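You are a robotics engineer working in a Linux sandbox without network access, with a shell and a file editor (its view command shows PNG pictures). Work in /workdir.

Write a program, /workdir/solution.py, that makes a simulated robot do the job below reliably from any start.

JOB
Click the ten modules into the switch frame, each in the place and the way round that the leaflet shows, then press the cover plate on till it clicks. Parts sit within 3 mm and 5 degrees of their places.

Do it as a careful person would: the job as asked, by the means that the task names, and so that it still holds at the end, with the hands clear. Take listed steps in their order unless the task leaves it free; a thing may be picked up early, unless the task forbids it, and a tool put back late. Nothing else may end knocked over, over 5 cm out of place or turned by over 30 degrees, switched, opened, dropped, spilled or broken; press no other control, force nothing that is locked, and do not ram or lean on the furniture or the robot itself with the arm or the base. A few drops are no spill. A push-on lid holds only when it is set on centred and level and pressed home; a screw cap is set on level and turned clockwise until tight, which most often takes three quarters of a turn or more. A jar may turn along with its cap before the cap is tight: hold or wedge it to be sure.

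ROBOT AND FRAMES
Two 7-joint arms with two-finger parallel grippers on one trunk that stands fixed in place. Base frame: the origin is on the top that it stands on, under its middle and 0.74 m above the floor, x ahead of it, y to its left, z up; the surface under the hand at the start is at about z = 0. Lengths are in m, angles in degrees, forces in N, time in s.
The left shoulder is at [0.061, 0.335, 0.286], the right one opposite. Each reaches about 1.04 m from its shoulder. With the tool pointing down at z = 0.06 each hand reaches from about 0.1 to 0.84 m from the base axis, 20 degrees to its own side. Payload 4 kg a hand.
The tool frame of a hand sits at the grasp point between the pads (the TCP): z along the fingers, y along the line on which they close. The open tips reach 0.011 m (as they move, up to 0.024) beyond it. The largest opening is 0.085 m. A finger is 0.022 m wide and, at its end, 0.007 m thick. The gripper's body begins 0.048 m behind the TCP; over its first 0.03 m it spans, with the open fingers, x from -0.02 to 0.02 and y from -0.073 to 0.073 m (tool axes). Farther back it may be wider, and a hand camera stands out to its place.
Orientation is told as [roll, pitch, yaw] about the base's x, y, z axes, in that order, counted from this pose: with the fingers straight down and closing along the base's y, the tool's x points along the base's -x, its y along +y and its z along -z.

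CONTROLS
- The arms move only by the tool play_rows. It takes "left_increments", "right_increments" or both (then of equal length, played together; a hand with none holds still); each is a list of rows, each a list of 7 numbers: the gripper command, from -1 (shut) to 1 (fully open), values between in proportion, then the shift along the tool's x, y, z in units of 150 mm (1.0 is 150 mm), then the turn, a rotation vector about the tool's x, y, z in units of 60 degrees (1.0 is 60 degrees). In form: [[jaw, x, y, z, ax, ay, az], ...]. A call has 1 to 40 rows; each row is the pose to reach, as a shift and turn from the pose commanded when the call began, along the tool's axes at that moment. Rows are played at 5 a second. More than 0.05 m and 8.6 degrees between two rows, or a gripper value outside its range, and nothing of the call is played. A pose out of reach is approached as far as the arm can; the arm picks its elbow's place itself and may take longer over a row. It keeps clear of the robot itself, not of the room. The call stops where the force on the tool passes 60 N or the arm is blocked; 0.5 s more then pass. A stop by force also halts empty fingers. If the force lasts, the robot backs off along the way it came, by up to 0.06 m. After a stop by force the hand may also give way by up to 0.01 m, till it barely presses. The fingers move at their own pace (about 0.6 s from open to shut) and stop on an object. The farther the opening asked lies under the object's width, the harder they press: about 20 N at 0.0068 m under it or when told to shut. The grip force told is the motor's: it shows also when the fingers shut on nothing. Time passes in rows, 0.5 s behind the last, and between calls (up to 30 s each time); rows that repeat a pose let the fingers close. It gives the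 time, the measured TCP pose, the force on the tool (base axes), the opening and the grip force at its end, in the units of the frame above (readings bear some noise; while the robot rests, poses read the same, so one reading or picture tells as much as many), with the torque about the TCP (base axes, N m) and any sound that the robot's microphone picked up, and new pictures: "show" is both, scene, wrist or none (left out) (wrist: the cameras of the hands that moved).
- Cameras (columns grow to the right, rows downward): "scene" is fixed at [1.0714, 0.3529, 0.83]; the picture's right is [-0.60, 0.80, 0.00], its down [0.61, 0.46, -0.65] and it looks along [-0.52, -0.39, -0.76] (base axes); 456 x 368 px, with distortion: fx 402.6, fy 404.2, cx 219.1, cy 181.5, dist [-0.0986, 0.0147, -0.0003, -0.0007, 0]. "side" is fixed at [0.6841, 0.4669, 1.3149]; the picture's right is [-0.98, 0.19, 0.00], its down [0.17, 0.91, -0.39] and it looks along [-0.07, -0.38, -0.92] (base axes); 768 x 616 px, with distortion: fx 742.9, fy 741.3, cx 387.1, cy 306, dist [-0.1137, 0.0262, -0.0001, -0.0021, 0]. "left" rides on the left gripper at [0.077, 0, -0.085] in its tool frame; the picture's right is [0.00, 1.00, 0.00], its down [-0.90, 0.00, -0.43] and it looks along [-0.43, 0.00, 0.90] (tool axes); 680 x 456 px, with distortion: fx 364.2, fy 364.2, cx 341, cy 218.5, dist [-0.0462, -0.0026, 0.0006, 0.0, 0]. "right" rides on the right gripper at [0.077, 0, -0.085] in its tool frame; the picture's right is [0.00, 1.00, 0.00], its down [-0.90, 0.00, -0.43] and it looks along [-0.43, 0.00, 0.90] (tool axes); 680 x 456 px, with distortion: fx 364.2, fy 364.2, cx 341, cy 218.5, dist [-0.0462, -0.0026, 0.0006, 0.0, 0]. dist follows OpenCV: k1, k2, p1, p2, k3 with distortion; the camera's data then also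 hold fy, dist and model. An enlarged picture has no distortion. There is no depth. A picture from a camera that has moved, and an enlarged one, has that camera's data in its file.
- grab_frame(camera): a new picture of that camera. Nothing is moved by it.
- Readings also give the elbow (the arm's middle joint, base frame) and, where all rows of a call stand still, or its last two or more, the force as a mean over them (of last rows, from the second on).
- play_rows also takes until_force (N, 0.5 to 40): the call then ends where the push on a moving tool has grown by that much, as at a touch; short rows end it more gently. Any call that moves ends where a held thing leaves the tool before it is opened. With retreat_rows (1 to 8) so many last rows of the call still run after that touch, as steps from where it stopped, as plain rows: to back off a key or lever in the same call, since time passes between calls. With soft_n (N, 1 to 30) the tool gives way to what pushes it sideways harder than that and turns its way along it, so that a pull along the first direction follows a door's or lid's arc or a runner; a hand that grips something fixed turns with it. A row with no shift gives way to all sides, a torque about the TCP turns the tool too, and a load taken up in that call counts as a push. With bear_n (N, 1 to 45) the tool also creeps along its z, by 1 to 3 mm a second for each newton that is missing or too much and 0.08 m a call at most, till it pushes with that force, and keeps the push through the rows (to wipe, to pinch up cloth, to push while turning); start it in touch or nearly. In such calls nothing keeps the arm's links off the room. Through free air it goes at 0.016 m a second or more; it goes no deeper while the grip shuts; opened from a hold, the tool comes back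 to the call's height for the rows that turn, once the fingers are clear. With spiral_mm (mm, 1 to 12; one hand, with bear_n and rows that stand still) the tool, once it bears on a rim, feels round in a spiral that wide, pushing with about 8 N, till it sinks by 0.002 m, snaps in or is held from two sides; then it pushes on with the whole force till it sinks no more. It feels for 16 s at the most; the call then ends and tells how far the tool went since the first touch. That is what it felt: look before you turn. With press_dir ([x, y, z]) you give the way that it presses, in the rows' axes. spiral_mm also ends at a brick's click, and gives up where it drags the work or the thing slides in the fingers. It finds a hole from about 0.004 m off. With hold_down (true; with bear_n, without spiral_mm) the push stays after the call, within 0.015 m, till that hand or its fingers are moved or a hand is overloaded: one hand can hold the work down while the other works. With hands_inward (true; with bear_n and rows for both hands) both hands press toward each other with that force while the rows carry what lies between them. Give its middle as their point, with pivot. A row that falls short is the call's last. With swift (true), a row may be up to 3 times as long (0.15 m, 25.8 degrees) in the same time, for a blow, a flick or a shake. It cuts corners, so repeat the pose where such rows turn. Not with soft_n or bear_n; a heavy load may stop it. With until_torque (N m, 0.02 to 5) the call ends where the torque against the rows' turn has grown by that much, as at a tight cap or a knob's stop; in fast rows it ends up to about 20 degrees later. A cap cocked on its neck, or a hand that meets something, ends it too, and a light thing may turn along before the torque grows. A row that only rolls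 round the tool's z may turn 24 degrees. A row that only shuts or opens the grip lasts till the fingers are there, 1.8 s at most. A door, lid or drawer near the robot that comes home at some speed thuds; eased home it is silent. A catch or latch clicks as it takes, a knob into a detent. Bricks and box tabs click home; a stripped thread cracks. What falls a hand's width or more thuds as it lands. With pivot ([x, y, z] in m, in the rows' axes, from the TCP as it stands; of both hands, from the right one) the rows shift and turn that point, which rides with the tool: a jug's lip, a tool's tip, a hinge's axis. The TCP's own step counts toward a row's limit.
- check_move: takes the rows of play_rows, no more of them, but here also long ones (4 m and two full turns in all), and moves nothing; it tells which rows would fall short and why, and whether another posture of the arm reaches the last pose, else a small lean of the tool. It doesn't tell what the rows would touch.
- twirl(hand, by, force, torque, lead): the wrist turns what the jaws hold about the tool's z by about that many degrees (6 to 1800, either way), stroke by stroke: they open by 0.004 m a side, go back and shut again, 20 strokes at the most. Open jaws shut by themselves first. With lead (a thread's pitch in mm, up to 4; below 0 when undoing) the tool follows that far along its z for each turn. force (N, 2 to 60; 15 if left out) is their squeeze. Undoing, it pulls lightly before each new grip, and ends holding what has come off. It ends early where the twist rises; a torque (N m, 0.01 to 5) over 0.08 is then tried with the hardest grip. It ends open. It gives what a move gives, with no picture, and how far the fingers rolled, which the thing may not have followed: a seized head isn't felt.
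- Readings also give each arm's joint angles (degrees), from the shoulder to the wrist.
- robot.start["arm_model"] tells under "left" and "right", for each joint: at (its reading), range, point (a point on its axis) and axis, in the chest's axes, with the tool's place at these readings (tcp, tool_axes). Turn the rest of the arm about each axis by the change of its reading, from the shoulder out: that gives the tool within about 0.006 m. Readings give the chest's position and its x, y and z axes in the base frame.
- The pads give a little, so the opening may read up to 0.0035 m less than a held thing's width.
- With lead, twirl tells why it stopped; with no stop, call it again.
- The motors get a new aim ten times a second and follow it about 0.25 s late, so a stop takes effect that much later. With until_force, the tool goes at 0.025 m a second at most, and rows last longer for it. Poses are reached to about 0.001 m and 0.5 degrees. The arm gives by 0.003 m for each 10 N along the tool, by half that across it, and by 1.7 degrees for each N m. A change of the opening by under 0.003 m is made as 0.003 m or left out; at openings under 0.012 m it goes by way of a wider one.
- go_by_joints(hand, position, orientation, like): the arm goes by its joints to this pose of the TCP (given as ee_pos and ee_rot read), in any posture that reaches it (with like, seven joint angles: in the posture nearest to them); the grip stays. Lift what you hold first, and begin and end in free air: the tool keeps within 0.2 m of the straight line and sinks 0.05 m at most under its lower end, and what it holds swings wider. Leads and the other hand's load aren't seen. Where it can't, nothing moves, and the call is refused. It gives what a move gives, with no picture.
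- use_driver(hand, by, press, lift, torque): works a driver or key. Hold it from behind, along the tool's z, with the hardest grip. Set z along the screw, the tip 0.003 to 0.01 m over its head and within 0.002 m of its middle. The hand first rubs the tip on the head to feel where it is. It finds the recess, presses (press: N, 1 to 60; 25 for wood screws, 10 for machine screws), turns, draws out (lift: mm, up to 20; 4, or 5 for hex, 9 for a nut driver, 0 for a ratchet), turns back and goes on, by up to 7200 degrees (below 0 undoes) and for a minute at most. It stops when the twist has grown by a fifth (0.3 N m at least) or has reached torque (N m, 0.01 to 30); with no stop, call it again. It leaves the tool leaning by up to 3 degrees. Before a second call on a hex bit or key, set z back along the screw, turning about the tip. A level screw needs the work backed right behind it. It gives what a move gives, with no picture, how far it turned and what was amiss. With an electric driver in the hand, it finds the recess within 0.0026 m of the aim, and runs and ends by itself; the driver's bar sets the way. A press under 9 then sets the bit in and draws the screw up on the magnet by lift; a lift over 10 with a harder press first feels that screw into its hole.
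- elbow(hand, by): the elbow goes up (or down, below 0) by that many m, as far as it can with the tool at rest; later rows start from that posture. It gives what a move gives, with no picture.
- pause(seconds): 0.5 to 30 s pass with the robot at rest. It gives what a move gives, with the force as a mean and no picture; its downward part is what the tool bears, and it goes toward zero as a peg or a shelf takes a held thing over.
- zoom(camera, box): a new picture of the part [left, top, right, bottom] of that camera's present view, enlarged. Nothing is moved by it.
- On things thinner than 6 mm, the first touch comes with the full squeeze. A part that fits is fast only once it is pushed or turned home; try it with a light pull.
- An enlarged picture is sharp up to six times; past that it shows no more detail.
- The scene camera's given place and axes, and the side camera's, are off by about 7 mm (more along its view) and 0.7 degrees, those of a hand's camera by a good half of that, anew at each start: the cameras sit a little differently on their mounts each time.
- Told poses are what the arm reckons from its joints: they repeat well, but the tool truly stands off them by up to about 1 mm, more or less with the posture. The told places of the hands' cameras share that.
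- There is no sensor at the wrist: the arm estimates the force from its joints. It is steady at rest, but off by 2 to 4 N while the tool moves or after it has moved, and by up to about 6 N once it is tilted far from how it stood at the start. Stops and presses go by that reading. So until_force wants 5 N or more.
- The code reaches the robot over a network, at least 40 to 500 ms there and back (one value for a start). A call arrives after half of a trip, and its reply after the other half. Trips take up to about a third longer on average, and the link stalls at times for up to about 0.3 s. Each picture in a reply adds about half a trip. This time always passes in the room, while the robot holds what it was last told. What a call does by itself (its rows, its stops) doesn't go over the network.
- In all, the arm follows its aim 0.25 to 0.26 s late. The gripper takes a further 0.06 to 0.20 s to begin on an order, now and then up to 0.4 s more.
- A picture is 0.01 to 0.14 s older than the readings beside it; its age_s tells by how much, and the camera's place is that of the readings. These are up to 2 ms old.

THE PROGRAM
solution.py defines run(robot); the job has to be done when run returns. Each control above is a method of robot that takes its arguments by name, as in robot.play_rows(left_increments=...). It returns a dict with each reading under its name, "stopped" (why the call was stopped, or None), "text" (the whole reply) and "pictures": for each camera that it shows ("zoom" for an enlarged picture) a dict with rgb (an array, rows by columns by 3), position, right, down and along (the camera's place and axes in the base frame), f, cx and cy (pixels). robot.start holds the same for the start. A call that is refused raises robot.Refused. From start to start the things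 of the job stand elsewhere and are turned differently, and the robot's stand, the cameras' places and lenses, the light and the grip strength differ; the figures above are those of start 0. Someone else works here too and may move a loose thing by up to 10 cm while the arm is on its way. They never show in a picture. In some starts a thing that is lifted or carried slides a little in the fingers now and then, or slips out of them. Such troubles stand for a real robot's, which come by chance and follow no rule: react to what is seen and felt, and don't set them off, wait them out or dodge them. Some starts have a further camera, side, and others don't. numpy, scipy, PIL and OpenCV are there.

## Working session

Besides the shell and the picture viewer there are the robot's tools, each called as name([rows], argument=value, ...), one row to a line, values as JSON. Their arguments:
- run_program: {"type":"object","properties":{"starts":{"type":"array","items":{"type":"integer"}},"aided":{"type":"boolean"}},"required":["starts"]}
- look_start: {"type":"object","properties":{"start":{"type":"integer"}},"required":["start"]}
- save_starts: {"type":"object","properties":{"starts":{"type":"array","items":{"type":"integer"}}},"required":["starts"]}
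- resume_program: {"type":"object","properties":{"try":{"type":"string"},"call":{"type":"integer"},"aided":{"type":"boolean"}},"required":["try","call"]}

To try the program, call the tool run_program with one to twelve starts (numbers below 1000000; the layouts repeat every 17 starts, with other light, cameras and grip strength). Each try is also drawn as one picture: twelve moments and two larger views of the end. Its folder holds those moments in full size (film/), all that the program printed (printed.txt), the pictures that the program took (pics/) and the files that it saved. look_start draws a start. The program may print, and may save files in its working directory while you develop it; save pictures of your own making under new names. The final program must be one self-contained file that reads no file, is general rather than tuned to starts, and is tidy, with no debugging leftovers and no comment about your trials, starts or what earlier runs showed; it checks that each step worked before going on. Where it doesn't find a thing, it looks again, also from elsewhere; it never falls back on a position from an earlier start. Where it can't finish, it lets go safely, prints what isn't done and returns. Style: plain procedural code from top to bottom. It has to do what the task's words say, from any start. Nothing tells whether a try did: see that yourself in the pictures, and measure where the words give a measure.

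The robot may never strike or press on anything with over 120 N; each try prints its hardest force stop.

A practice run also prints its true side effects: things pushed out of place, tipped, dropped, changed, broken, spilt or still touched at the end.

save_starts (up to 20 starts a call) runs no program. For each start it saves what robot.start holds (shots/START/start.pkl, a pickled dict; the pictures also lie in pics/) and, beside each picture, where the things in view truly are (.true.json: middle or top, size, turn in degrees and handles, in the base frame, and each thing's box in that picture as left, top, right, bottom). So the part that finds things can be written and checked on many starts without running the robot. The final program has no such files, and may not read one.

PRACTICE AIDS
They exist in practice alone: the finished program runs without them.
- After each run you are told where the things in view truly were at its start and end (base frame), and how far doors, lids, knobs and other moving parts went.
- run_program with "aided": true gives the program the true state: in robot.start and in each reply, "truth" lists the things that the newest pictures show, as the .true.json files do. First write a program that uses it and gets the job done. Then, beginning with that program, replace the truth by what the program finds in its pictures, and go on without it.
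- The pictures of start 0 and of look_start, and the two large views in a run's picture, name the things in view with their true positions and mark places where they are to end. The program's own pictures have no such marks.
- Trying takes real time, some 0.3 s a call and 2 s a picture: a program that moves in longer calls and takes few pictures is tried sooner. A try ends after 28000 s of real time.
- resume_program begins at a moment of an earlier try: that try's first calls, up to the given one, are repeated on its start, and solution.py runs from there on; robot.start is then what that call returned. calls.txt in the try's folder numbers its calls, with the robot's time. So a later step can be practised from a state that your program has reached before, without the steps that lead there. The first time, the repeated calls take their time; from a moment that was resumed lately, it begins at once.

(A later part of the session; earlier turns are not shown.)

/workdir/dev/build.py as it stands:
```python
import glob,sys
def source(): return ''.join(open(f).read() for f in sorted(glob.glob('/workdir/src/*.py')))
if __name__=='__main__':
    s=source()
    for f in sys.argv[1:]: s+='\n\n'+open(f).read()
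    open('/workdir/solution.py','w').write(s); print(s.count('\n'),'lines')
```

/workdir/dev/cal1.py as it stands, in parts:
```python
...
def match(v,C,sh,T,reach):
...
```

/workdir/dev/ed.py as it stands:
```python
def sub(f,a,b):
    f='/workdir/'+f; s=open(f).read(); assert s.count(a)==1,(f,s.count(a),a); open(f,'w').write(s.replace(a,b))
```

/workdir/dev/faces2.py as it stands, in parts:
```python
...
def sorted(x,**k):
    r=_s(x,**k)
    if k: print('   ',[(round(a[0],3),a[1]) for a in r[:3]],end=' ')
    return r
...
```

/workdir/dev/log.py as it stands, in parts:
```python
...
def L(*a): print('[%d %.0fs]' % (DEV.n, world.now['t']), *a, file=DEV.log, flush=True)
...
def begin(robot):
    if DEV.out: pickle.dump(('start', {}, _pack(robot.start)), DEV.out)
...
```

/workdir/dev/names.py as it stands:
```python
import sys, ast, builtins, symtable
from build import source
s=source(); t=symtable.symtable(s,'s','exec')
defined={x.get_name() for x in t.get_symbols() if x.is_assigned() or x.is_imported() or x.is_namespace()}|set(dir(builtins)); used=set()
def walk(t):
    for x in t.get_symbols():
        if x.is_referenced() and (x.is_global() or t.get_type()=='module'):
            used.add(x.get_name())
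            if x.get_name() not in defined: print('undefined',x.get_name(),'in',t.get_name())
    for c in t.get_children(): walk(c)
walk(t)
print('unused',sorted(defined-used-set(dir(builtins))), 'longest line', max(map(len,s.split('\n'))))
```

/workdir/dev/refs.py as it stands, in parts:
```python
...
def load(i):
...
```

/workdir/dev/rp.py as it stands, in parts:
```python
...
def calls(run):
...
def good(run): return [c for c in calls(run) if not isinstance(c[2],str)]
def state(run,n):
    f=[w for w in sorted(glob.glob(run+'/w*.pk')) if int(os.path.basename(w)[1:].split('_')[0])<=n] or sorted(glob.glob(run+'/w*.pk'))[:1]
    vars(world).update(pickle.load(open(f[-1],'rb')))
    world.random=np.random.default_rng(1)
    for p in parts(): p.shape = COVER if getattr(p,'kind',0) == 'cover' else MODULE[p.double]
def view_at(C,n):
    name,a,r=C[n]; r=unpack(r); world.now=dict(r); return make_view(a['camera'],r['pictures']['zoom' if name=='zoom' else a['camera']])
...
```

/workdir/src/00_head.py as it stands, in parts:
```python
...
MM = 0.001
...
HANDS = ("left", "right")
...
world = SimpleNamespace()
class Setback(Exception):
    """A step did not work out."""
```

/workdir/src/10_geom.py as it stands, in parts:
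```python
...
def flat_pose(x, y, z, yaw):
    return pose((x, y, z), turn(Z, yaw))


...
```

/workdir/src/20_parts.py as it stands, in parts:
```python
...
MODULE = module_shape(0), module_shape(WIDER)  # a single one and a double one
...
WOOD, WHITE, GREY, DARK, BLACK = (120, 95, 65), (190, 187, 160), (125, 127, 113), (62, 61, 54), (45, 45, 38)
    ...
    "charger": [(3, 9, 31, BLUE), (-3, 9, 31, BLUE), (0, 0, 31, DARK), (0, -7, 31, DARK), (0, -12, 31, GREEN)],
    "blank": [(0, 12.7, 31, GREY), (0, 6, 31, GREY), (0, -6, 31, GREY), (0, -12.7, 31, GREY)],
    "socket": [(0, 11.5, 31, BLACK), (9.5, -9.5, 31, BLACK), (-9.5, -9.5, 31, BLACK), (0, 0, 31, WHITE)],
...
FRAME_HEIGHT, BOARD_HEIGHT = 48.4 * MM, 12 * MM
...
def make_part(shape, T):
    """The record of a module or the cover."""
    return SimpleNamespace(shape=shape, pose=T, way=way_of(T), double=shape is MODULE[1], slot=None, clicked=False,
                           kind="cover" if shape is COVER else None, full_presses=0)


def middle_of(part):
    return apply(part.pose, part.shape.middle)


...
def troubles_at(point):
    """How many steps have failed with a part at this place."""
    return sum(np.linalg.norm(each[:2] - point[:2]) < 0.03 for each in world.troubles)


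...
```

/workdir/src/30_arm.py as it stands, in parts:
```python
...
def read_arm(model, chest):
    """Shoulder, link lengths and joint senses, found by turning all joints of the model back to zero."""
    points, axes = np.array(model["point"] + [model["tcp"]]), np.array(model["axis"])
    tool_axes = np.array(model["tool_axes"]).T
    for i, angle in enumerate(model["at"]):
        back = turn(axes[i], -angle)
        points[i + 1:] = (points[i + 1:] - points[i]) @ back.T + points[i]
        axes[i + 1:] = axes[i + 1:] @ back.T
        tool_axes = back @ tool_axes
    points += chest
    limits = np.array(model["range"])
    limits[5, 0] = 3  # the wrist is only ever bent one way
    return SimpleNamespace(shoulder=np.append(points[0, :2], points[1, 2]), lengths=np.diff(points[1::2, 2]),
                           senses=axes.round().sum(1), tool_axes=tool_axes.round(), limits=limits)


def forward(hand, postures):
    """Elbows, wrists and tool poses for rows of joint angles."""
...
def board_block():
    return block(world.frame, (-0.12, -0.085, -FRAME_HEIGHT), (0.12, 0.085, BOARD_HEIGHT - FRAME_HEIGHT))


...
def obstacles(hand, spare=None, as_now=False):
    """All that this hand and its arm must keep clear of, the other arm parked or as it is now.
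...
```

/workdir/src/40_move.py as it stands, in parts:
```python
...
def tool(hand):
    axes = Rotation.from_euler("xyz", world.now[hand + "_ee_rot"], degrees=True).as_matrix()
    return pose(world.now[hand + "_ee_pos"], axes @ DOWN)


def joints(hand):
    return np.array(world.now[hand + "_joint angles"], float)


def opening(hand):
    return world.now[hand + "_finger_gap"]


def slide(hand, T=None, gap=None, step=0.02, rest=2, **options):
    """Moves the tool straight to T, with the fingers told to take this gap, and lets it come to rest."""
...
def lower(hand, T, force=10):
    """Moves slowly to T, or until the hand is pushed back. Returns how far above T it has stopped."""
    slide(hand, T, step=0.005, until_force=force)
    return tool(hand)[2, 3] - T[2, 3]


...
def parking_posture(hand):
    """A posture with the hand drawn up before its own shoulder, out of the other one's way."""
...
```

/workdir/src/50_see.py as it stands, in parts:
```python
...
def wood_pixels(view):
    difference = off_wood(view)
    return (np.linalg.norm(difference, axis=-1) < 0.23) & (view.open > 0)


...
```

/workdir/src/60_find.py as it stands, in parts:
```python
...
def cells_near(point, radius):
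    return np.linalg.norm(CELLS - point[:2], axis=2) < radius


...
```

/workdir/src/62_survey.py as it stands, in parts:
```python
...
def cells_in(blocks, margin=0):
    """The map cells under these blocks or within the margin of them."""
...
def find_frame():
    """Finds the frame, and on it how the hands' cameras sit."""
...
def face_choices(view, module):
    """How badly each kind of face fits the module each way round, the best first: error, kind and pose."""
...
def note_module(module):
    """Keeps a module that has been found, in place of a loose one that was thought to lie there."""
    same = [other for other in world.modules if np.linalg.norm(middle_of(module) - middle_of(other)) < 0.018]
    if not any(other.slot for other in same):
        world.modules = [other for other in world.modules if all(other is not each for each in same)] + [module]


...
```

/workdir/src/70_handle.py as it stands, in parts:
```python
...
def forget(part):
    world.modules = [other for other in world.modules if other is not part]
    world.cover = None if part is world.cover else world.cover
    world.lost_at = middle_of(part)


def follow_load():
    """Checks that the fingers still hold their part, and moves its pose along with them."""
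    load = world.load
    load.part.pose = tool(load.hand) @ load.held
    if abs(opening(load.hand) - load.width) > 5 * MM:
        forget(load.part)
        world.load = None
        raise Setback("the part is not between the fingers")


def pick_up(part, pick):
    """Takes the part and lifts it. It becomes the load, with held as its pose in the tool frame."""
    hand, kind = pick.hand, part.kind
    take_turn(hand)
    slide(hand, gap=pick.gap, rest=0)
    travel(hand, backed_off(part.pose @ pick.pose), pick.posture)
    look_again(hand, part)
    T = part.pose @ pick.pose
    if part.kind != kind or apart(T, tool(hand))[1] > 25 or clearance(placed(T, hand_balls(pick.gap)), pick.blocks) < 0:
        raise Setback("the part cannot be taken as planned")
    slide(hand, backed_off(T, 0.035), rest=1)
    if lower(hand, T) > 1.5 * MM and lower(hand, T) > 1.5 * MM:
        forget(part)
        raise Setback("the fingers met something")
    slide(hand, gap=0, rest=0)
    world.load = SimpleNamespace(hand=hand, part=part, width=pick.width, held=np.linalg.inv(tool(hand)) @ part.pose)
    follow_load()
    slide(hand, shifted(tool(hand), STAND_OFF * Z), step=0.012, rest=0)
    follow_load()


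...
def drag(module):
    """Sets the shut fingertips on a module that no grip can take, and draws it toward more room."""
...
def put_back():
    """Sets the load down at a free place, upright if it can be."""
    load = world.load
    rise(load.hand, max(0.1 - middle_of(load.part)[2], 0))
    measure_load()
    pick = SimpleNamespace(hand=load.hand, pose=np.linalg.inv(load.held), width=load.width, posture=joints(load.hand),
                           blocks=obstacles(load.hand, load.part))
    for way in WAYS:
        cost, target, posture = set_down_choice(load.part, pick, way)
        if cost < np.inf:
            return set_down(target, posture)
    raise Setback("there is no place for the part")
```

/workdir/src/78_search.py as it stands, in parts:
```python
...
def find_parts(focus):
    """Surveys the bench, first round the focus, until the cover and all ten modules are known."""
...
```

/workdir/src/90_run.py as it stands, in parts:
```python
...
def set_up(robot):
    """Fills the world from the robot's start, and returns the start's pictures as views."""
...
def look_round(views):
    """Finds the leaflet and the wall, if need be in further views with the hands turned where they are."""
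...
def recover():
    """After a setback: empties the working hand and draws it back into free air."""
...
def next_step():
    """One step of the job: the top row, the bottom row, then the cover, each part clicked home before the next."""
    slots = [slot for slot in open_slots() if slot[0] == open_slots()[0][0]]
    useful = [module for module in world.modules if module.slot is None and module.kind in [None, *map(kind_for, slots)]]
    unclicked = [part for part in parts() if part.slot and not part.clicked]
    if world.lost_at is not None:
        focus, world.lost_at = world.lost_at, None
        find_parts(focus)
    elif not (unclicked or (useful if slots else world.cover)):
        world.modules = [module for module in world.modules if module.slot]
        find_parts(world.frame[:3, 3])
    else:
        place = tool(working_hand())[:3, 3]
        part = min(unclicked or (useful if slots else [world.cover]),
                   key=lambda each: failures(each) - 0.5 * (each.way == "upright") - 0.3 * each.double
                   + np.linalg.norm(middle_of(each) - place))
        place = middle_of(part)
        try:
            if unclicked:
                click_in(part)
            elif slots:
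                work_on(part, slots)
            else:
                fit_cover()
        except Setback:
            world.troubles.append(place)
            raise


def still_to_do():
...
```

```bash
cd /workdir && cat > /tmp/d.py <<'EOF'
import sys; sys.path.insert(0,'/workdir/dev')
from rp import *
for R in ('runs/019_start33','runs/019_start30'):
    state(R,9999); print([(T[:2,3].round(3),h[:2].round(3)) for T,h in world.clutter], [(m.kind,m.way,middle_of(m).round(3)) for m in world.modules if not m.slot])
EOF
python3 /tmp/d.py; grep -v "^ \|Trace\|^$" runs/019_start33/log.txt | grep -E "SETBACK|PARTS|DROP|DRAG|left the|module near" | head -48 | tail -34 | cut -c1-190; grep -E "PARTS|module near" runs/019_start30/log.txt | tail -6 | cut -c1-200
```

```text
[(array([ 0.303, -0.357]), array([0.034, 0.026])), (array([0.333, 0.072]), array([0.025, 0.021])), (array([0.878, 0.724]), array([0.025, 0.195])), (array([0.972, 0.348]), array([0.076, 0.068]))] [('power switch', 'upright', array([0.466, 0.556, 0.016])), ('socket', 'upright', array([0.561, 0.199, 0.017])), ('blank', 'upright', array([0.363, 0.568, 0.016])), ('charger', 'upright', array([0.432, 0.645, 0.016])), ('indicator', 'upright', array([0.432, 0.056, 0.016]))]
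[(array([ 0.538, -0.098]), array([0.018, 0.014])), (array([ 0.94 , -0.346]), array([0.077, 0.075]))] [('charger', 'upright', array([ 0.48 , -0.164,  0.016])), ('socket', 'upright', array([0.568, 0.182, 0.016])), ('power switch', 'upright', array([0.521, 0.276, 0.017])), ('indicator', 'upright', array([0.619, 0.284, 0.017])), ('blank', 'upright', array([ 0.383, -0.139,  0.016])), (None, 'face', array([ 0.536, -0.093,  0.019]))]
[76 185s] module near [ 0.069 -0.155] None/upright2 (70.3 -151.4 0.3 | 143.3 0.0) judged [(1.0, 0.8), (1.0, 0.8), (0.68, 0.57)]
[76 185s] PARTS 10 True [(array([ 0.302, -0.357]), array([0.034, 0.027]))]
[84 197s] plan_way SETBACK no free way for the arm
[86 205s] plan_way SETBACK no free way for the arm
[88 217s] plan_way SETBACK no free way for the arm
[169 384s] play_rows stopped in row 6 (left hand): the held thing left the tool; the commanded pose is now the  []
[169 384s] next_step SETBACK the part is not between the fingers
[173 390s] module near [0.236 0.102] None/side (221.6 99.3 8.9 | -173.4 84.6) judged [(0.97, 0.79), (0.36, 0.72), (0.53, 0.5)]
[173 390s] PARTS 10 True [(array([ 0.302, -0.357]), array([0.034, 0.027]))]
[196 443s] next_step SETBACK the fingers met something
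[202 456s] module near [ 0.312 -0.336] None judged [(0.11, 0.42), (0.19, 0.32), (0.08, 0.43)]
[204 460s] module near [0.333 0.074] None/side (347.3 63.7 9.0 | -31.2 84.6) judged [(1.0, 0.74), (0.47, 0.67), (0.59, 0.52)]
[204 460s] PARTS 10 True [(array([ 0.302, -0.357]), array([0.034, 0.027])), (array([ 0.312, -0.336]), array([0.012, 0.02 ]))]
[228 517s] DROP None/side (356.2 349.6 88.8 | -55.0 9.0)
[230 520s] next_step SETBACK the part is not between the fingers
[235 529s] module near [0.232 0.408] None/side (217.0 410.3 9.0 | -199.7 84.6) judged [(0.89, 0.78), (0.45, 0.52), (0.22, 0.69)]
[235 529s] PARTS 10 True [(array([ 0.302, -0.357]), array([0.034, 0.027])), (array([ 0.312, -0.336]), array([0.012, 0.02 ]))]
[292 668s] DROP light switch/upright (435.8 262.7 100.0 | -158.8 7.3)
[294 672s] next_step SETBACK the part is not between the fingers
[302 688s] module near [0.918 0.327] None judged [(0.78, 0.36), (0.75, 0.38), (0.56, 0.43)]
[307 699s] module near [ 0.302 -0.356] None judged [(0.27, 0.52), (0.19, 0.51), (0.2, 0.46)]
[314 722s] module near [0.75  0.836] None judged [(0.39, 0.25), (0.19, 0.41), (0.12, 0.42)]
[358 772s] PARTS 10 True [(array([ 0.306, -0.362]), array([0.03, 0.03])), (array([0.75 , 0.836]), array([0.016, 0.018])), (array([0.905, 0.698]), array([0.026, 0.17 ])), (array([0.972, 0.344
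[462 1012s] next_step SETBACK a module's face could not be read
[543 1159s] next_step SETBACK the fingers met something
[549 1171s] module near [ 0.308 -0.352] None judged [(0.42, 0.29), (0.39, 0.31), (0.4, 0.28)]
[590 1237s] PARTS 10 True [(array([ 0.303, -0.357]), array([0.034, 0.026])), (array([0.333, 0.072]), array([0.025, 0.021])), (array([0.878, 0.724]), array([0.025, 0.195])), (array([0.972, 0.
[590 1237s] plan_drag SETBACK no hand can get at the module
[590 1237s] plan_drag SETBACK no hand can get at the module
[590 1237s] plan_drag SETBACK no hand can get at the module
[590 1237s] plan_drag SETBACK no hand can get at the module
[590 1237s] plan_drag SETBACK no hand can get at the module
[590 1237s] plan_drag SETBACK no hand can get at the module
[590 1237s] plan_drag SETBACK no hand can get at the module
[694 1515s] module near [ 0.392 -0.139] None/upright (383.4 -139.2 0.2 | 120.0 0.0) judged [(1.0, 0.8), (0.87, 0.54), (0.82, 0.56)]
[739 1583s] PARTS 10 True [(array([ 0.94, -0.35]), array([0.076, 0.078]))]
[750 1632s] module near [ 0.536 -0.092] None/upright (536.2 -92.5 -0.1 | 158.0 0.0) judged [(0.8, 0.69), (0.86, 0.59), (0.69, 0.71)]
[750 1632s] PARTS 10 True [(array([ 0.94, -0.35]), array([0.076, 0.078])), (array([ 0.88 , -0.319]), array([0.034, 0.015]))]
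[762 1651s] module near [ 0.879 -0.318] None judged [(0.7, 0.38), (0.62, 0.36), (0.59, 0.37)]
[812 1735s] PARTS 10 True [(array([ 0.538, -0.098]), array([0.018, 0.014])), (array([ 0.94 , -0.346]), array([0.077, 0.075]))]
```

```bash
cd /workdir && grep -B8 "fingers met" runs/019_start33/log.txt | cut -c1-200 | grep -v vias | head -20; grep -B2 "no free way" runs/019_start33/log.txt | grep plan_ | cut -c1-190; grep -B3 -A1 "not be read" runs/019_start33/log.txt | cut -c1-150;  grep -B9 "found no way" runs/019_start27/log.txt | cut -c1-220 | head -8
```

```text
[63 159s]  travel right (270.0 -229.9 375.8 | 171.9 0.0) q [ 70. -14.  32. 104.   7.  88. 133.] dq 1.2
[64 160s]  slide {'gap': 0.0596, 'rest': 0} False z 376.1 F [1.5, -1.3, -0.9] gap 0.0592
[66 169s]  travel left (70.7 -97.0 106.6 | -35.1 0.0) q [ 82.  31.  -9. 107.   7.  43. -60.] dq 0.5
[67 169s] again fan regulator/upright2 (68.7 -96.8 1.2 | 144.7 0.1) judged [(1.0, 0.8), (1.0, 0.8)]
[68 171s]  slide {'rest': 1} [-0.6  0.4  1.1] z 82.7 F [0.4, -1.8, -0.2] gap 0.0592
[69 174s]  slide {'step': 0.005, 'until_force': 10} [-0.4 -0.6  2. ] z 48.6 F [-0.4, 0.6, 5.8] gap 0.0598
[70 175s]  slide {'step': 0.005, 'until_force': 10} [-1.1 -1.1  1.7] z 48.3 F [-1.5, -0.5, 9.1] gap 0.0605
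[70 175s] next_step SETBACK the fingers met something
--
[189 424s] plan_move None/side (347.1 63.9 9.0 | -31.1 84.6) ('left tilt -30 w 44.6 gap 59.6 cost 2.7', '->', 'side', '(643.8 293.5 8.9 | 60.0 84.6)')
[190 430s]  slide {'gap': 0.0596, 'rest': 0} False z 83.1 F [3.7, 0.4, -0.7] gap 0.0595
[192 438s]  travel left (358.3 57.1 79.9 | -31.1 30.0) q [ 29.  51. -19.  82.   8.  79. -18.] dq 0.4
[193 438s] again None/side (346.5 63.0 9.9 | -31.4 84.5) judged [(0.96, 0.8), (0.96, 0.8)]
[194 439s]  slide {'rest': 1} [-0.2  0.4  0.4] z 59.5 F [3.1, -1.3, 0.5] gap 0.0595
[195 442s]  slide {'step': 0.005, 'until_force': 10} [ 1.4 -0.8  1.9] z 30.7 F [4.0, -2.1, 5.9] gap 0.0598
[196 443s]  slide {'step': 0.005, 'until_force': 10} [ 1.5 -0.9  1.9] z 30.7 F [4.8, -1.8, 6.8] gap 0.0605
[196 443s] next_step SETBACK the fingers met something
--
[537 1145s] CLICK light switch (0, 3) True 1
[537 1145s] plan_move None/side (347.3 63.7 9.0 | -31.2 84.6) ('right tilt -30 w 44.6 gap 59.6 cost 2.1', '->', 'side', '(349.5 8.2 8.9 | -30.0 84.6)')
[84 197s] plan_way SETBACK no free way for the arm
[86 205s] plan_way SETBACK no free way for the arm
[88 217s] plan_way SETBACK no free way for the arm
[458 1006s]  vias 2
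[461 1012s]  travel left (221.0 65.2 138.0 | 80.0 5.5) q [  74.   18.   14.  122.   -1.   45. -139.] dq 2.3
[462 1012s] again None/upright (222.6 84.0 1.1 | -0.2 0.0) judged [(1.0, 0.8), (0.99, 0.8)]
[462 1012s] next_step SETBACK a module's face could not be read
[462 1012s] recovered None
[111 253s] plan_fit light switch/upright (427.3 -79.9 0.7 | -29.4 0.0) (0, 0) ('right tilt -8 w 44.6 gap 59.6 cost 1.2', array([ 23.,  57., -18.,  49.,  20.,  69., 142.]))
[112 254s]  slide {'gap': 0.0596, 'rest': 0} False z 131.1 F [-0.7, -3.7, -0.5] gap 0.0596
[113 257s]  travel right (437.0 -85.4 106.8 | -29.4 8.0) q [-127.  -41. -141.   98.  -36.   59.  -28.] dq 4.3
[114 257s] again light switch/upright (427.7 -80.0 2.0 | -29.9 0.0) judged [(0.99, 0.8), (0.99, 0.8)]
[115 258s]  slide {'rest': 1} [ 0.1 -0.1  0.2] z 83.5 F [2.3, 1.1, 0.7] gap 0.0596
[116 261s]  slide {'step': 0.005, 'until_force': 10} [ 0.   0.2 -0.4] z 48.3 F [0.1, -0.6, 0.4] gap 0.0596
[117 262s]  slide {'gap': 0, 'rest': 0} False z 48.5 F [-0.1, -0.7, 0.5] gap 0.0444
[118 264s]  slide {'step': 0.012, 'rest': 0} [-0.3 -0.3  0.7] z 109.2 F [0.2, 0.1, -2.0] gap 0.0444
```

```bash
cd /workdir && grep -h REFUSED runs/01[789]*/log.txt | sed 's/^\[[^]]*\] //' | cut -c1-230 | sed 's/[0-9.-]\+/N/g' | sort | uniq -c; grep -c REFUSED runs/01[789]*/log.txt | grep -v ":0"; grep -A12 -m1 "118 264s" runs/019_start27/log.txt | cut -c1-260; python3 - <<'EOF'
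import json,glob
for f in glob.glob('/workdir/shots/*/pics/*.true.json'):
    d=json.load(open(f)); d=d['things'] if isinstance(d,dict) else d
    n=[t for t in d if 'frame' in t['name'] or 'board' in t['name']]
    if n: print({k:v for k,v in n[0].items() if k!='box'}); break
EOF
cp runs/019_start33/v462_*again.jpg /tmp/m.jpg
```

```text
     15 REFUSED go_by_joints was refused: it found no way there; nothing moved
runs/017_start13/log.txt:1
runs/017_start14/log.txt:2
runs/017_start15/log.txt:1
runs/017_start18/log.txt:1
runs/018_start25/log.txt:1
runs/019_start27/log.txt:7
runs/019_start30/log.txt:1
runs/019_start33/log.txt:1
[118 264s]  slide {'step': 0.012, 'rest': 0} [-0.3 -0.3  0.7] z 109.2 F [0.2, 0.1, -2.0] gap 0.0444
[118 264s]  vias 1
[119 269s] REFUSED go_by_joints was refused: it found no way there; nothing moved
[119 269s]  vias 1
[120 271s] REFUSED go_by_joints was refused: it found no way there; nothing moved
[120 271s]  vias 1
[120 271s] REFUSED go_by_joints was refused: it found no way there; nothing moved
[120 271s]  vias 1
[120 271s] REFUSED go_by_joints was refused: it found no way there; nothing moved
[120 271s] travel SETBACK the arm found no way
[121 272s]  slide {'step': 0.012, 'rest': 1} [ 0.1  0.2 -0.3] z 502.6 F [-1.4, -1.0, -0.7] gap 0.0444
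[122 272s] held: slip [ 1.7 -0.1  0.5] [ -0.1 -36.5   0.2] True like 0.90 sup 0.92 gap 0.0444 166
[122 272s] REFUSED go_by_joints was refused: it found no way there; nothing moved
```

View /tmp/m.jpg

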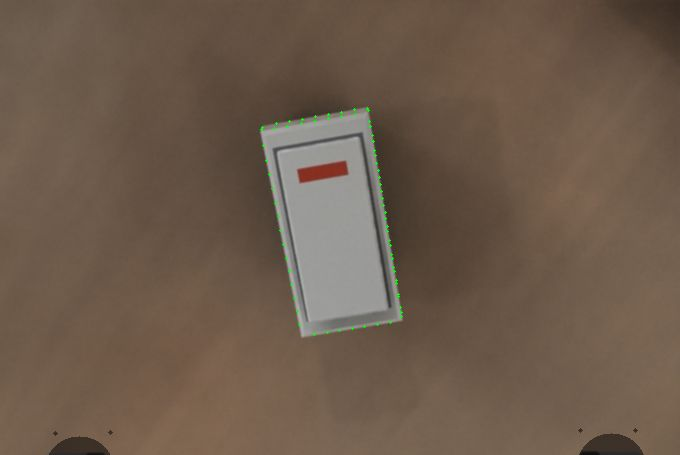

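```bash
cd /workdir && cat > /tmp/d.py <<'EOF'
import sys,re; sys.path.insert(0,'/workdir/dev')
from rp import *
R='runs/019_start33'; C=good(R); state(R,462); v=view_at(C,462); m=make_part(MODULE[0],flat_pose(.2226,.084,.0011,-.2))
print([(round(float(e),2),k) for e,k,T in face_choices(v,m)[:4]], world.wood_colours, np.median(v.rgb[wood_pixels(v)],0))
for R in sorted(glob.glob('runs/01[789]*')):
    if 'REFUSED' not in open(R+'/log.txt').read(): continue
    state(R,0); prev=None
    for n,a,r in calls(R):
        if isinstance(r,str):
            h=a['hand']; q0=np.array(prev[h+'_joint angles']); q1=np.array(a['like']); tr=forward(h,np.linspace(q0,q1,15))[2][:,:3,3]
            print(R[-2:],h[0],q0.round(),q1.round(),'dev %.2f sink %.3f'%(np.linalg.norm(tr-np.linspace(tr[0],tr[-1],15),axis=1).max(),min(tr[0,2],tr[-1,2])-tr[:,2].min()),tr[-1].round(2))
        else: prev=r
EOF
python3 /tmp/d.py
```

```text
[(0.09, 'light switch'), (0.12, 'blank'), (0.39, 'charger'), (0.4, 'indicator')] {'scene': array([107.54289,  85.90934,  66.92789], dtype=float32), 'right': array([116.75065 ,  91.950005,  74.04611 ], dtype=float32), 'left': array([119.71729 ,  98.637924,  79.45394 ], dtype=float32), 'side': array([104.925644,  87.65927 ,  70.01448 ], dtype=float32)} [110.57645  90.29575  72.98238]
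13 r [ 25.  25.  25. 127. -99.  27. 122.] [ 57.  44.   7. 103. -70.  66. -29.] dev 0.11 sink 0.007 [0.13 0.18 0.15]
14 r [ 30.  30.  23. 123. -92.  28. -62.] [ 18.  51. -19.  94. -35.  67. 141.] dev 0.07 sink 0.016 [0.29 0.05 0.11]
14 l [   8.   42.    4.  128. -106.   49.  -14.] [ -2.  52. -19.  97. -39.  58. 137.] dev 0.04 sink 0.000 [0.43 0.04 0.09]
15 r [ 51.  38.  -6. 120.  66.  49.  29.] [  52.   49.    7.   91.   43.   63. -135.] dev 0.01 sink 0.000 [ 0.51 -0.13  0.1 ]
18 r [  49.   48.   42.  136.  -64.   78. -167.] [ 31.  40.  -8. 102. -32.  57. -45.] dev 0.05 sink 0.012 [0.28 0.03 0.11]
25 r [ -42.  -14.  -88.  108.    4.   78. -107.] [ 65.  41. -23. 124.  45.  62.   1.] dev 0.05 sink 0.000 [ 0.23 -0.14  0.07]
27 r [-74. -13. -93.  77. -16.  66.  45.] [ -7.  15. -41.  59.   8.  68. 109.] dev 0.08 sink 0.000 [ 0.6  -0.09  0.56]
27 r [-58. -27. -97.  70.  -3.  71.  66.] [-16.  15. -57.  60.  10.  70. 103.] dev 0.10 sink 0.000 [ 0.56 -0.06  0.57]
27 r [-58. -27. -97.  70.  -3.  71.  66.] [-10.  21. -48.  62.  22.  60. 112.] dev 0.14 sink 0.000 [ 0.66 -0.1   0.52]
27 r [-58. -27. -97.  70.  -3.  71.  66.] [-25.   5. -63.  72.  11.  66.  93.] dev 0.06 sink 0.000 [ 0.51 -0.07  0.55]
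27 r [-58. -27. -97.  70.  -3.  71.  66.] [-15.  15. -57.  66.  -7.  72.  90.] dev 0.08 sink 0.000 [0.47 0.01 0.54]
27 r [-54. -18. -92.  61.  -3.  67.  65.] [-10.  19. -54.  63.  -7.  70.  89.] dev 0.08 sink 0.000 [0.5  0.03 0.54]
27 r [-54. -18. -92.  61.  -3.  67.  65.] [  5.  32. -40.  55. -16.  91. 109.] dev 0.11 sink 0.000 [0.45 0.04 0.45]
30 r [ 54.  37.  21. 128. -32.  61.   4.] [ 44.  55.  -6.  76. -28.  82. 143.] dev 0.02 sink 0.010 [0.23 0.1  0.1 ]
33 r [ 36.  44. -10.  88. -39.  59.  90.] [ 46.  68.  -5.  40. -43.  73. -93.] dev 0.02 sink 0.000 [0.37 0.34 0.13]
```

```bash
cd /workdir && python3 - <<'EOF'
import sys; sys.path.insert(0,'/workdir/dev')
from ed import sub
sub('src/30_arm.py',"    limits[5, 0] = 3  # the wrist is only ever bent one way\n","    limits[2], limits[5, 0] = (-110, 110), 3  # the shoulder is never turned over, and the wrist is bent one way only\n")
sub('src/30_arm.py',"(-0.12, -0.085, -FRAME_HEIGHT), (0.12, 0.085, BOARD_HEIGHT - FRAME_HEIGHT)","(-0.122, -0.087, -FRAME_HEIGHT), (0.122, 0.087, BOARD_HEIGHT - FRAME_HEIGHT)")
sub('src/20_parts.py','''"blank": [(0, 12.7, 31, GREY), (0, 6, 31, GREY), (0, -6, 31, GREY), (0, -12.7, 31, GREY)],''','''"blank": [(0, y, 31, GREY) for y in (14, 12, 6, -6, -12, -14)],''')
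sub('src/70_handle.py',"if lower(hand, T) > 1.5 * MM and lower(hand, T) > 1.5 * MM:","if lower(hand, T) > 1.5 * MM and lower(hand, T) > 3 * MM:")
sub('src/62_survey.py','''    if not any(other.slot for other in same):
''','''    world.clutter = [thing for thing in world.clutter if not cells_in([thing])[cells_near(middle_of(module), 0.01)].any()]
    if not any(other.slot for other in same):
''')
sub('src/90_run.py','''            world.troubles.append(place)
            raise''','''            world.troubles.append(place)
            if part.slot is None and troubles_at(place) % 5 == 0:
                forget(part)
            raise''')
EOF
cat > dev/faces4.py <<'EOF'
import sys,re; sys.path.insert(0,'/workdir/dev')
from rp import *
import collections
D=collections.defaultdict(list)
for R in sorted(glob.glob('runs/01[789]*'))[int(sys.argv[1])::2]:
    C=good(R)
    for l in open(R+'/log.txt'):
        g=re.match(r'\[(\d+) .*again (.*)/upright(2?) \((\S+) (\S+) (\S+) \| (\S+) (\S+)\) judged \[\((\S+),',l)
        if not g or g[2]=='cover' or float(g[9])<.7 or float(g[8])>1: continue
        n=int(g[1]); state(R,n); v=view_at(C,n); m=make_part(MODULE[bool(g[3])],flat_pose(*[float(g[i])*MM for i in (4,5,6)],float(g[7])))
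        a,b=face_choices(v,m)[:2]; D[g[2]].append((round(float(a[0]/b[0]),2),round(float(a[0]),2),a[1],b[1],R[-2:],n))
for k,v in D.items(): print(k,len(v),'max err',max(x[1] for x in v),'wrong',sum(x[2]!=k for x in v),sorted(v)[-2:])
EOF
export OMP_NUM_THREADS=1; (python3 dev/faces4.py 0 > /tmp/r1 2>&1 & python3 dev/faces4.py 1 > /tmp/r2 2>&1; wait); cat /tmp/r1 /tmp/r2
```

```text
blank 25 max err 0.26 wrong 0 [(0.35, 0.12, 'blank', 'charger', '11', 583), (0.78, 0.26, 'blank', 'charger', '30', 590)]
socket 26 max err 0.13 wrong 0 [(0.24, 0.1, 'socket', 'fan regulator', '30', 208), (0.28, 0.13, 'socket', 'fan regulator', '26', 608)]
light switch 92 max err 0.12 wrong 0 [(0.53, 0.12, 'light switch', 'blank', '48', 278), (0.54, 0.12, 'light switch', 'blank', '30', 609)]
charger 24 max err 0.11 wrong 0 [(0.27, 0.06, 'charger', 'blank', '24', 501), (0.63, 0.11, 'charger', 'blank', '29', 263)]
indicator 28 max err 0.15 wrong 0 [(0.42, 0.14, 'indicator', 'light switch', '24', 532), (0.47, 0.15, 'indicator', 'light switch', '13', 560)]
power switch 27 max err 0.13 wrong 0 [(0.27, 0.12, 'power switch', 'charger', '29', 436), (0.31, 0.13, 'power switch', 'charger', '29', 105)]
fan regulator 24 max err 0.12 wrong 0 [(0.17, 0.08, 'fan regulator', 'fan regulator', '48', 62), (0.27, 0.12, 'fan regulator', 'fan regulator', '48', 148)]
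fan regulator 22 max err 0.1 wrong 0 [(0.21, 0.09, 'fan regulator', 'fan regulator', '12', 68), (0.21, 0.1, 'fan regulator', 'fan regulator', '27', 65)]
socket 17 max err 0.08 wrong 0 [(0.13, 0.06, 'socket', 'fan regulator', '27', 504), (0.19, 0.08, 'socket', 'fan regulator', '12', 343)]
power switch 18 max err 0.11 wrong 0 [(0.27, 0.11, 'power switch', 'charger', '27', 537), (0.28, 0.09, 'power switch', 'blank', '27', 689)]
blank 20 max err 0.11 wrong 0 [(0.23, 0.08, 'blank', 'light switch', '14', 147), (0.29, 0.11, 'blank', 'light switch', '25', 486)]
light switch 74 max err 0.1 wrong 0 [(0.29, 0.08, 'light switch', 'blank', '27', 114), (0.3, 0.1, 'light switch', 'blank', '14', 371)]
charger 22 max err 0.1 wrong 0 [(0.31, 0.08, 'charger', 'power switch', '21', 792), (0.32, 0.07, 'charger', 'blank', '21', 795)]
indicator 16 max err 0.11 wrong 0 [(0.31, 0.11, 'indicator', 'blank', '25', 456), (0.32, 0.11, 'indicator', 'light switch', '18', 185)]
None 2 max err 0.27 wrong 2 [(0.27, 0.09, 'light switch', 'blank', '33', 462), (0.77, 0.27, 'blank', 'charger', '14', 386)]
```

```bash
cd /workdir && for f in runs/01[4789]*/log.txt; do grep -B3 "not between the fingers" $f | grep -v DROP | awk -v f=$f '/ slide /{g=$NF; s=$4" "$5} /SETBACK/{print substr(f,6,12), $1, s, g}'; done | awk '$NF>0.001'; echo; grep -h -B1 "left the tool" runs/01[4789]*/log.txt | grep -c "left the tool"; grep -h "held: slip" runs/01[789]*/log.txt | awk '{for(i=1;i<=NF;i++) if($i=="gap") print $(i+1)}' | sort -n | uniq -c | head -20 | tr '\n' ' '
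```

```text
018_start21/ [416 {'step': 0.012, 0.0444

13
      1 0.0183       1 0.0185       1 0.0218       1 0.0219       1 0.0224       6 0.0258      12 0.0259      12 0.026       6 0.0261       3 0.0264       3 0.0265       1 0.0309       3 0.0344       1 0.0345      75 0.0443     159 0.0444     119 0.0445      28 0.0446      10 0.0447      18 0.0448 
```

```bash
cd /workdir && python3 - <<'EOF'
import sys; sys.path.insert(0,'/workdir/dev')
from ed import sub
f='src/70_handle.py'
sub(f,'''    if abs(opening(load.hand) - load.width) > 5 * MM:
        forget(load.part)
        world.load = None
        raise Setback("the part is not between the fingers")''','''    if opening(load.hand) < 0.01:
        forget(load.part)
        world.load = None
        raise Setback("the part has slipped out of the fingers")''')
sub(f,'''    world.load = SimpleNamespace(hand=hand, part=part, width=pick.width, held=np.linalg.inv(tool(hand)) @ part.pose)
    follow_load()
''','''    if abs(opening(hand) - pick.width) > 5 * MM:
        forget(part)
        slide(hand, gap=pick.gap, rest=0)
        raise Setback("the part is not between the fingers")
    world.load = SimpleNamespace(hand=hand, part=part, held=np.linalg.inv(tool(hand)) @ part.pose)
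''')
sub(f,"pose=np.linalg.inv(load.held), width=load.width, posture=joints(load.hand),\n                           blocks=obstacles(load.hand, load.part))",
"pose=np.linalg.inv(load.held), width=opening(load.hand),\n                           posture=joints(load.hand), blocks=obstacles(load.hand, load.part))")
EOF
grep -n "load.width\|\.width" src/* | cut -c1-110; python3 dev/names.py; export OMP_NUM_THREADS=1; (timeout 500 python3 dev/reach.py 1 16 16 3 14 > /tmp/r1 2>&1 & timeout 500 python3 dev/reach.py 0 16 13 14 12 > /tmp/r2 2>&1; wait); cat /tmp/r1 /tmp/r2;  python3 dev/build.py dev/log.py
```

```text
src/70_handle.py:84:                gap, cost = finger_room(T, grip.width, blocks)
src/70_handle.py:88:                    choices.append(SimpleNamespace(cost=cost, hand=hand, pose=backed_off(g
src/70_handle.py:116:               + finger_room(T @ grip.pose, grip.width, pick.blocks)[1] for grip in all_g
src/70_handle.py:132:            cost += finger_room(T, pick.width, pick.blocks)[1] + (tilt / 35) ** 2
src/70_handle.py:218:    if abs(opening(hand) - pick.width) > 5 * MM:
unused ['run'] longest line 136
16 u-30 s0,u-30 - s10,u-30 u-40 s0,u-40 s0,u-40 - s-10,u40 s-10,u-40 cover left -5 x-27 41s
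16 s10,u40 u40 - u30 s-10,u-40 u40 u-40 - s-10,u-40 s-10,u-40 cover left -5 x-27 45s
3 s-20,u40 u-30 - s-20,u40 u-30 u-40 u-40 - u-30 u-30 cover right 30 x30 33s
14 s-10,u40 s-10,u-40 - s0,u-30 u-30 s-20,u-30 u40 DRAG[-60.   0.],u50 u-30 u40 cover right 30 x30 53s
16 s20,u-40 s-20,u40 - s0,u-40 s-10,u40 u-30 s-10,u40 - s-10,u-40 u-40 cover left 20 x26 50s
13 u30 u-40 - u-40 s-10,u-40 s-10,u-40 s0,u-40 - u40 u40 cover left -5 x27 43s
14 u-40 u-30 - s0,u-40 u-40 s-10,u-40 u-30 u40 u-30 s-10,u40 cover right 30 x30 42s
12 s-20,u-40 u-40 - u-40 u-30 u30 u-40 u10 u-30 u-40 cover left 40 x33 32s
2140 lines
```

```bash
cd /workdir && cat > dev/dragtest.py <<'EOF'
def run(robot):
    begin(robot)
    try:
        look_round(set_up(robot)); world.parking = {hand: parking_posture(hand) for hand in HANDS}; find_frame(); find_parts(world.frame[:3, 3])
        for m in sorted(world.modules, key=lambda m: -middle_of(m)[0])[:4]:
            p = middle_of(m)
            try: drag(m)
            except Setback: recover()
            old = list(world.modules); find_parts(p); n = [o for o in world.modules if all(o is not x for x in old)]
            print(m.way, p.round(3), '->', [(o.way, (middle_of(o) - p).round(3)) for o in n])
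    except Exception as e: L('CRASH', traceback.format_exc()); print('CRASH', repr(e)[:100])
EOF
python3 dev/build.py dev/log.py dev/dragtest.py
```

```text
2153 lines
```

run_program(starts=[14], aided=true)

```text
start 14: the program ran to its end; ended at 266 s after 108 calls; force stops 0; side effects: none; picture: runs/020_start14/film.png
truly, at the start (base frame, m): light switch middle [0.357, -0.14, 0.011], turned -8.0 degrees; light switch middle [0.245, -0.045, 0.011], turned -92.0 degrees; fan regulator middle [0.338, -0.226, 0.022], turned 72.0 degrees; light switch middle [0.631, -0.191, 0.011], turned 118.0 degrees; light switch middle [0.376, 0.019, 0.011], turned -136.0 degrees; power switch middle [0.665, -0.086, 0.011], turned 176.0 degrees; indicator module middle [0.477, -0.03, 0.011], turned -14.0 degrees; socket module middle [0.932, 0.082, 0.016], turned 155.0 degrees; blank module middle [0.532, -0.121, 0.01], turned 45.0 degrees; charger module middle [0.442, 0.249, 0.01], turned -26.0 degrees; cover plate middle [0.908, -0.128, 0.022], turned 176.0 degrees; leaflet middle [0.62, -0.346, 0.133], turned -180.0 degrees; insulating tape roll middle [0.16, -0.378, 0.009], turned -180.0 degrees
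truly, at the end (base frame, m): light switch middle [0.357, -0.14, 0.011], turned -8.0 degrees; light switch middle [0.245, -0.045, 0.011], turned -92.0 degrees; fan regulator middle [0.338, -0.226, 0.022], turned 72.0 degrees; light switch middle [0.633, -0.202, 0.011], turned 105.0 degrees; light switch middle [0.376, 0.019, 0.011], turned -136.0 degrees; power switch middle [0.695, -0.138, 0.011], turned 176.0 degrees; indicator module middle [0.477, -0.03, 0.011], turned -14.0 degrees; socket module middle [0.871, 0.117, 0.016], turned 155.0 degrees; blank module middle [0.518, -0.127, 0.01], turned 43.0 degrees; charger module middle [0.442, 0.249, 0.01], turned -26.0 degrees; cover plate middle [0.908, -0.128, 0.022], turned 176.0 degrees; leaflet middle [0.62, -0.346, 0.133], turned -180.0 degrees
upright [0.932 0.082 0.016] -> [('upright', array([-0.061,  0.035, -0.   ]))]
side [ 0.661 -0.085  0.011] -> [('side', array([ 0.031, -0.051, -0.   ]))]
side [ 0.629 -0.189  0.011] -> [('side', array([ 0.003, -0.011,  0.   ]))]
side [ 0.531 -0.121  0.01 ] -> [('side', array([-0.014, -0.006,  0.   ]))]
```

```bash
cd /workdir && grep -A9 DRAG runs/020_start14/log.txt | grep -E "DRAG|bear|until|SETB|stopped" | cut -c1-170
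```

```text
[59 156s] DRAG None/upright2 (931.8 82.0 0.4 | 154.8 0.0) left (921.6 90.6 56.1 | -40.0 45.0) [-0.052  0.03   0.   ]
[64 168s]  slide {'step': 0.005, 'until_force': 6} [ 0.1 -0.3  2.7] z 56.0 F [0.6, 0.3, 1.3] gap 0.0
[65 173s]  slide {'step': 0.003, 'bear_n': 7} [ 3.3 -0.7 -0.3] z 55.7 F [4.3, -1.8, 7.2] gap 0.0
[70 180s] DRAG None/side (646.1 -84.4 9.1 | -183.5 84.6) right (661.5 -85.3 46.7 | 120.0 0.0) [ 0.03  -0.052  0.   ]
[76 196s]  slide {'step': 0.005, 'until_force': 6} [ 1.2 -0.2  2.5] z 45.2 F [0.0, -1.8, 5.0] gap 0.0
[77 201s]  slide {'step': 0.003, 'bear_n': 7} [1.  0.6 0. ] z 45.2 F [-1.1, 1.9, 6.7] gap 0.0
[84 214s] DRAG None/side (621.5 -175.1 9.0 | -241.6 84.6) right (628.8 -188.7 46.7 | 40.0 0.0) [-0.05  0.    0.  ]
[88 222s]  slide {'step': 0.005, 'until_force': 6} [0.5 0.2 2.5] z 45.2 F [-0.6, -0.6, 4.5] gap 0.0
[89 226s]  slide {'step': 0.003, 'bear_n': 7} [-0.8 -0.2 -7.4] z 37.8 F [-1.7, 0.7, 3.6] gap 0.0
[94 232s] DRAG None/side (542.3 -110.0 9.0 | 45.7 84.6) right (531.5 -121.1 46.7 | -0.0 0.0) [0.06 0.   0.  ]
[98 240s] play_rows stopped in row 7 (right hand): the force on the tool changed by as much as was asked; the  []
[98 240s]  slide {'step': 0.005, 'until_force': 6} [ 0.2 -0.5  3. ] z 45.7 F [-0.6, -0.3, 1.6] gap 0.0
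[99 245s]  slide {'step': 0.003, 'bear_n': 7} [  0.   -0.2 -20.5] z 25.2 F [-0.8, -0.5, 1.1] gap 0.0
```

```bash
cd /workdir && python3 dev/build.py dev/log.py
```

```text
2140 lines
```

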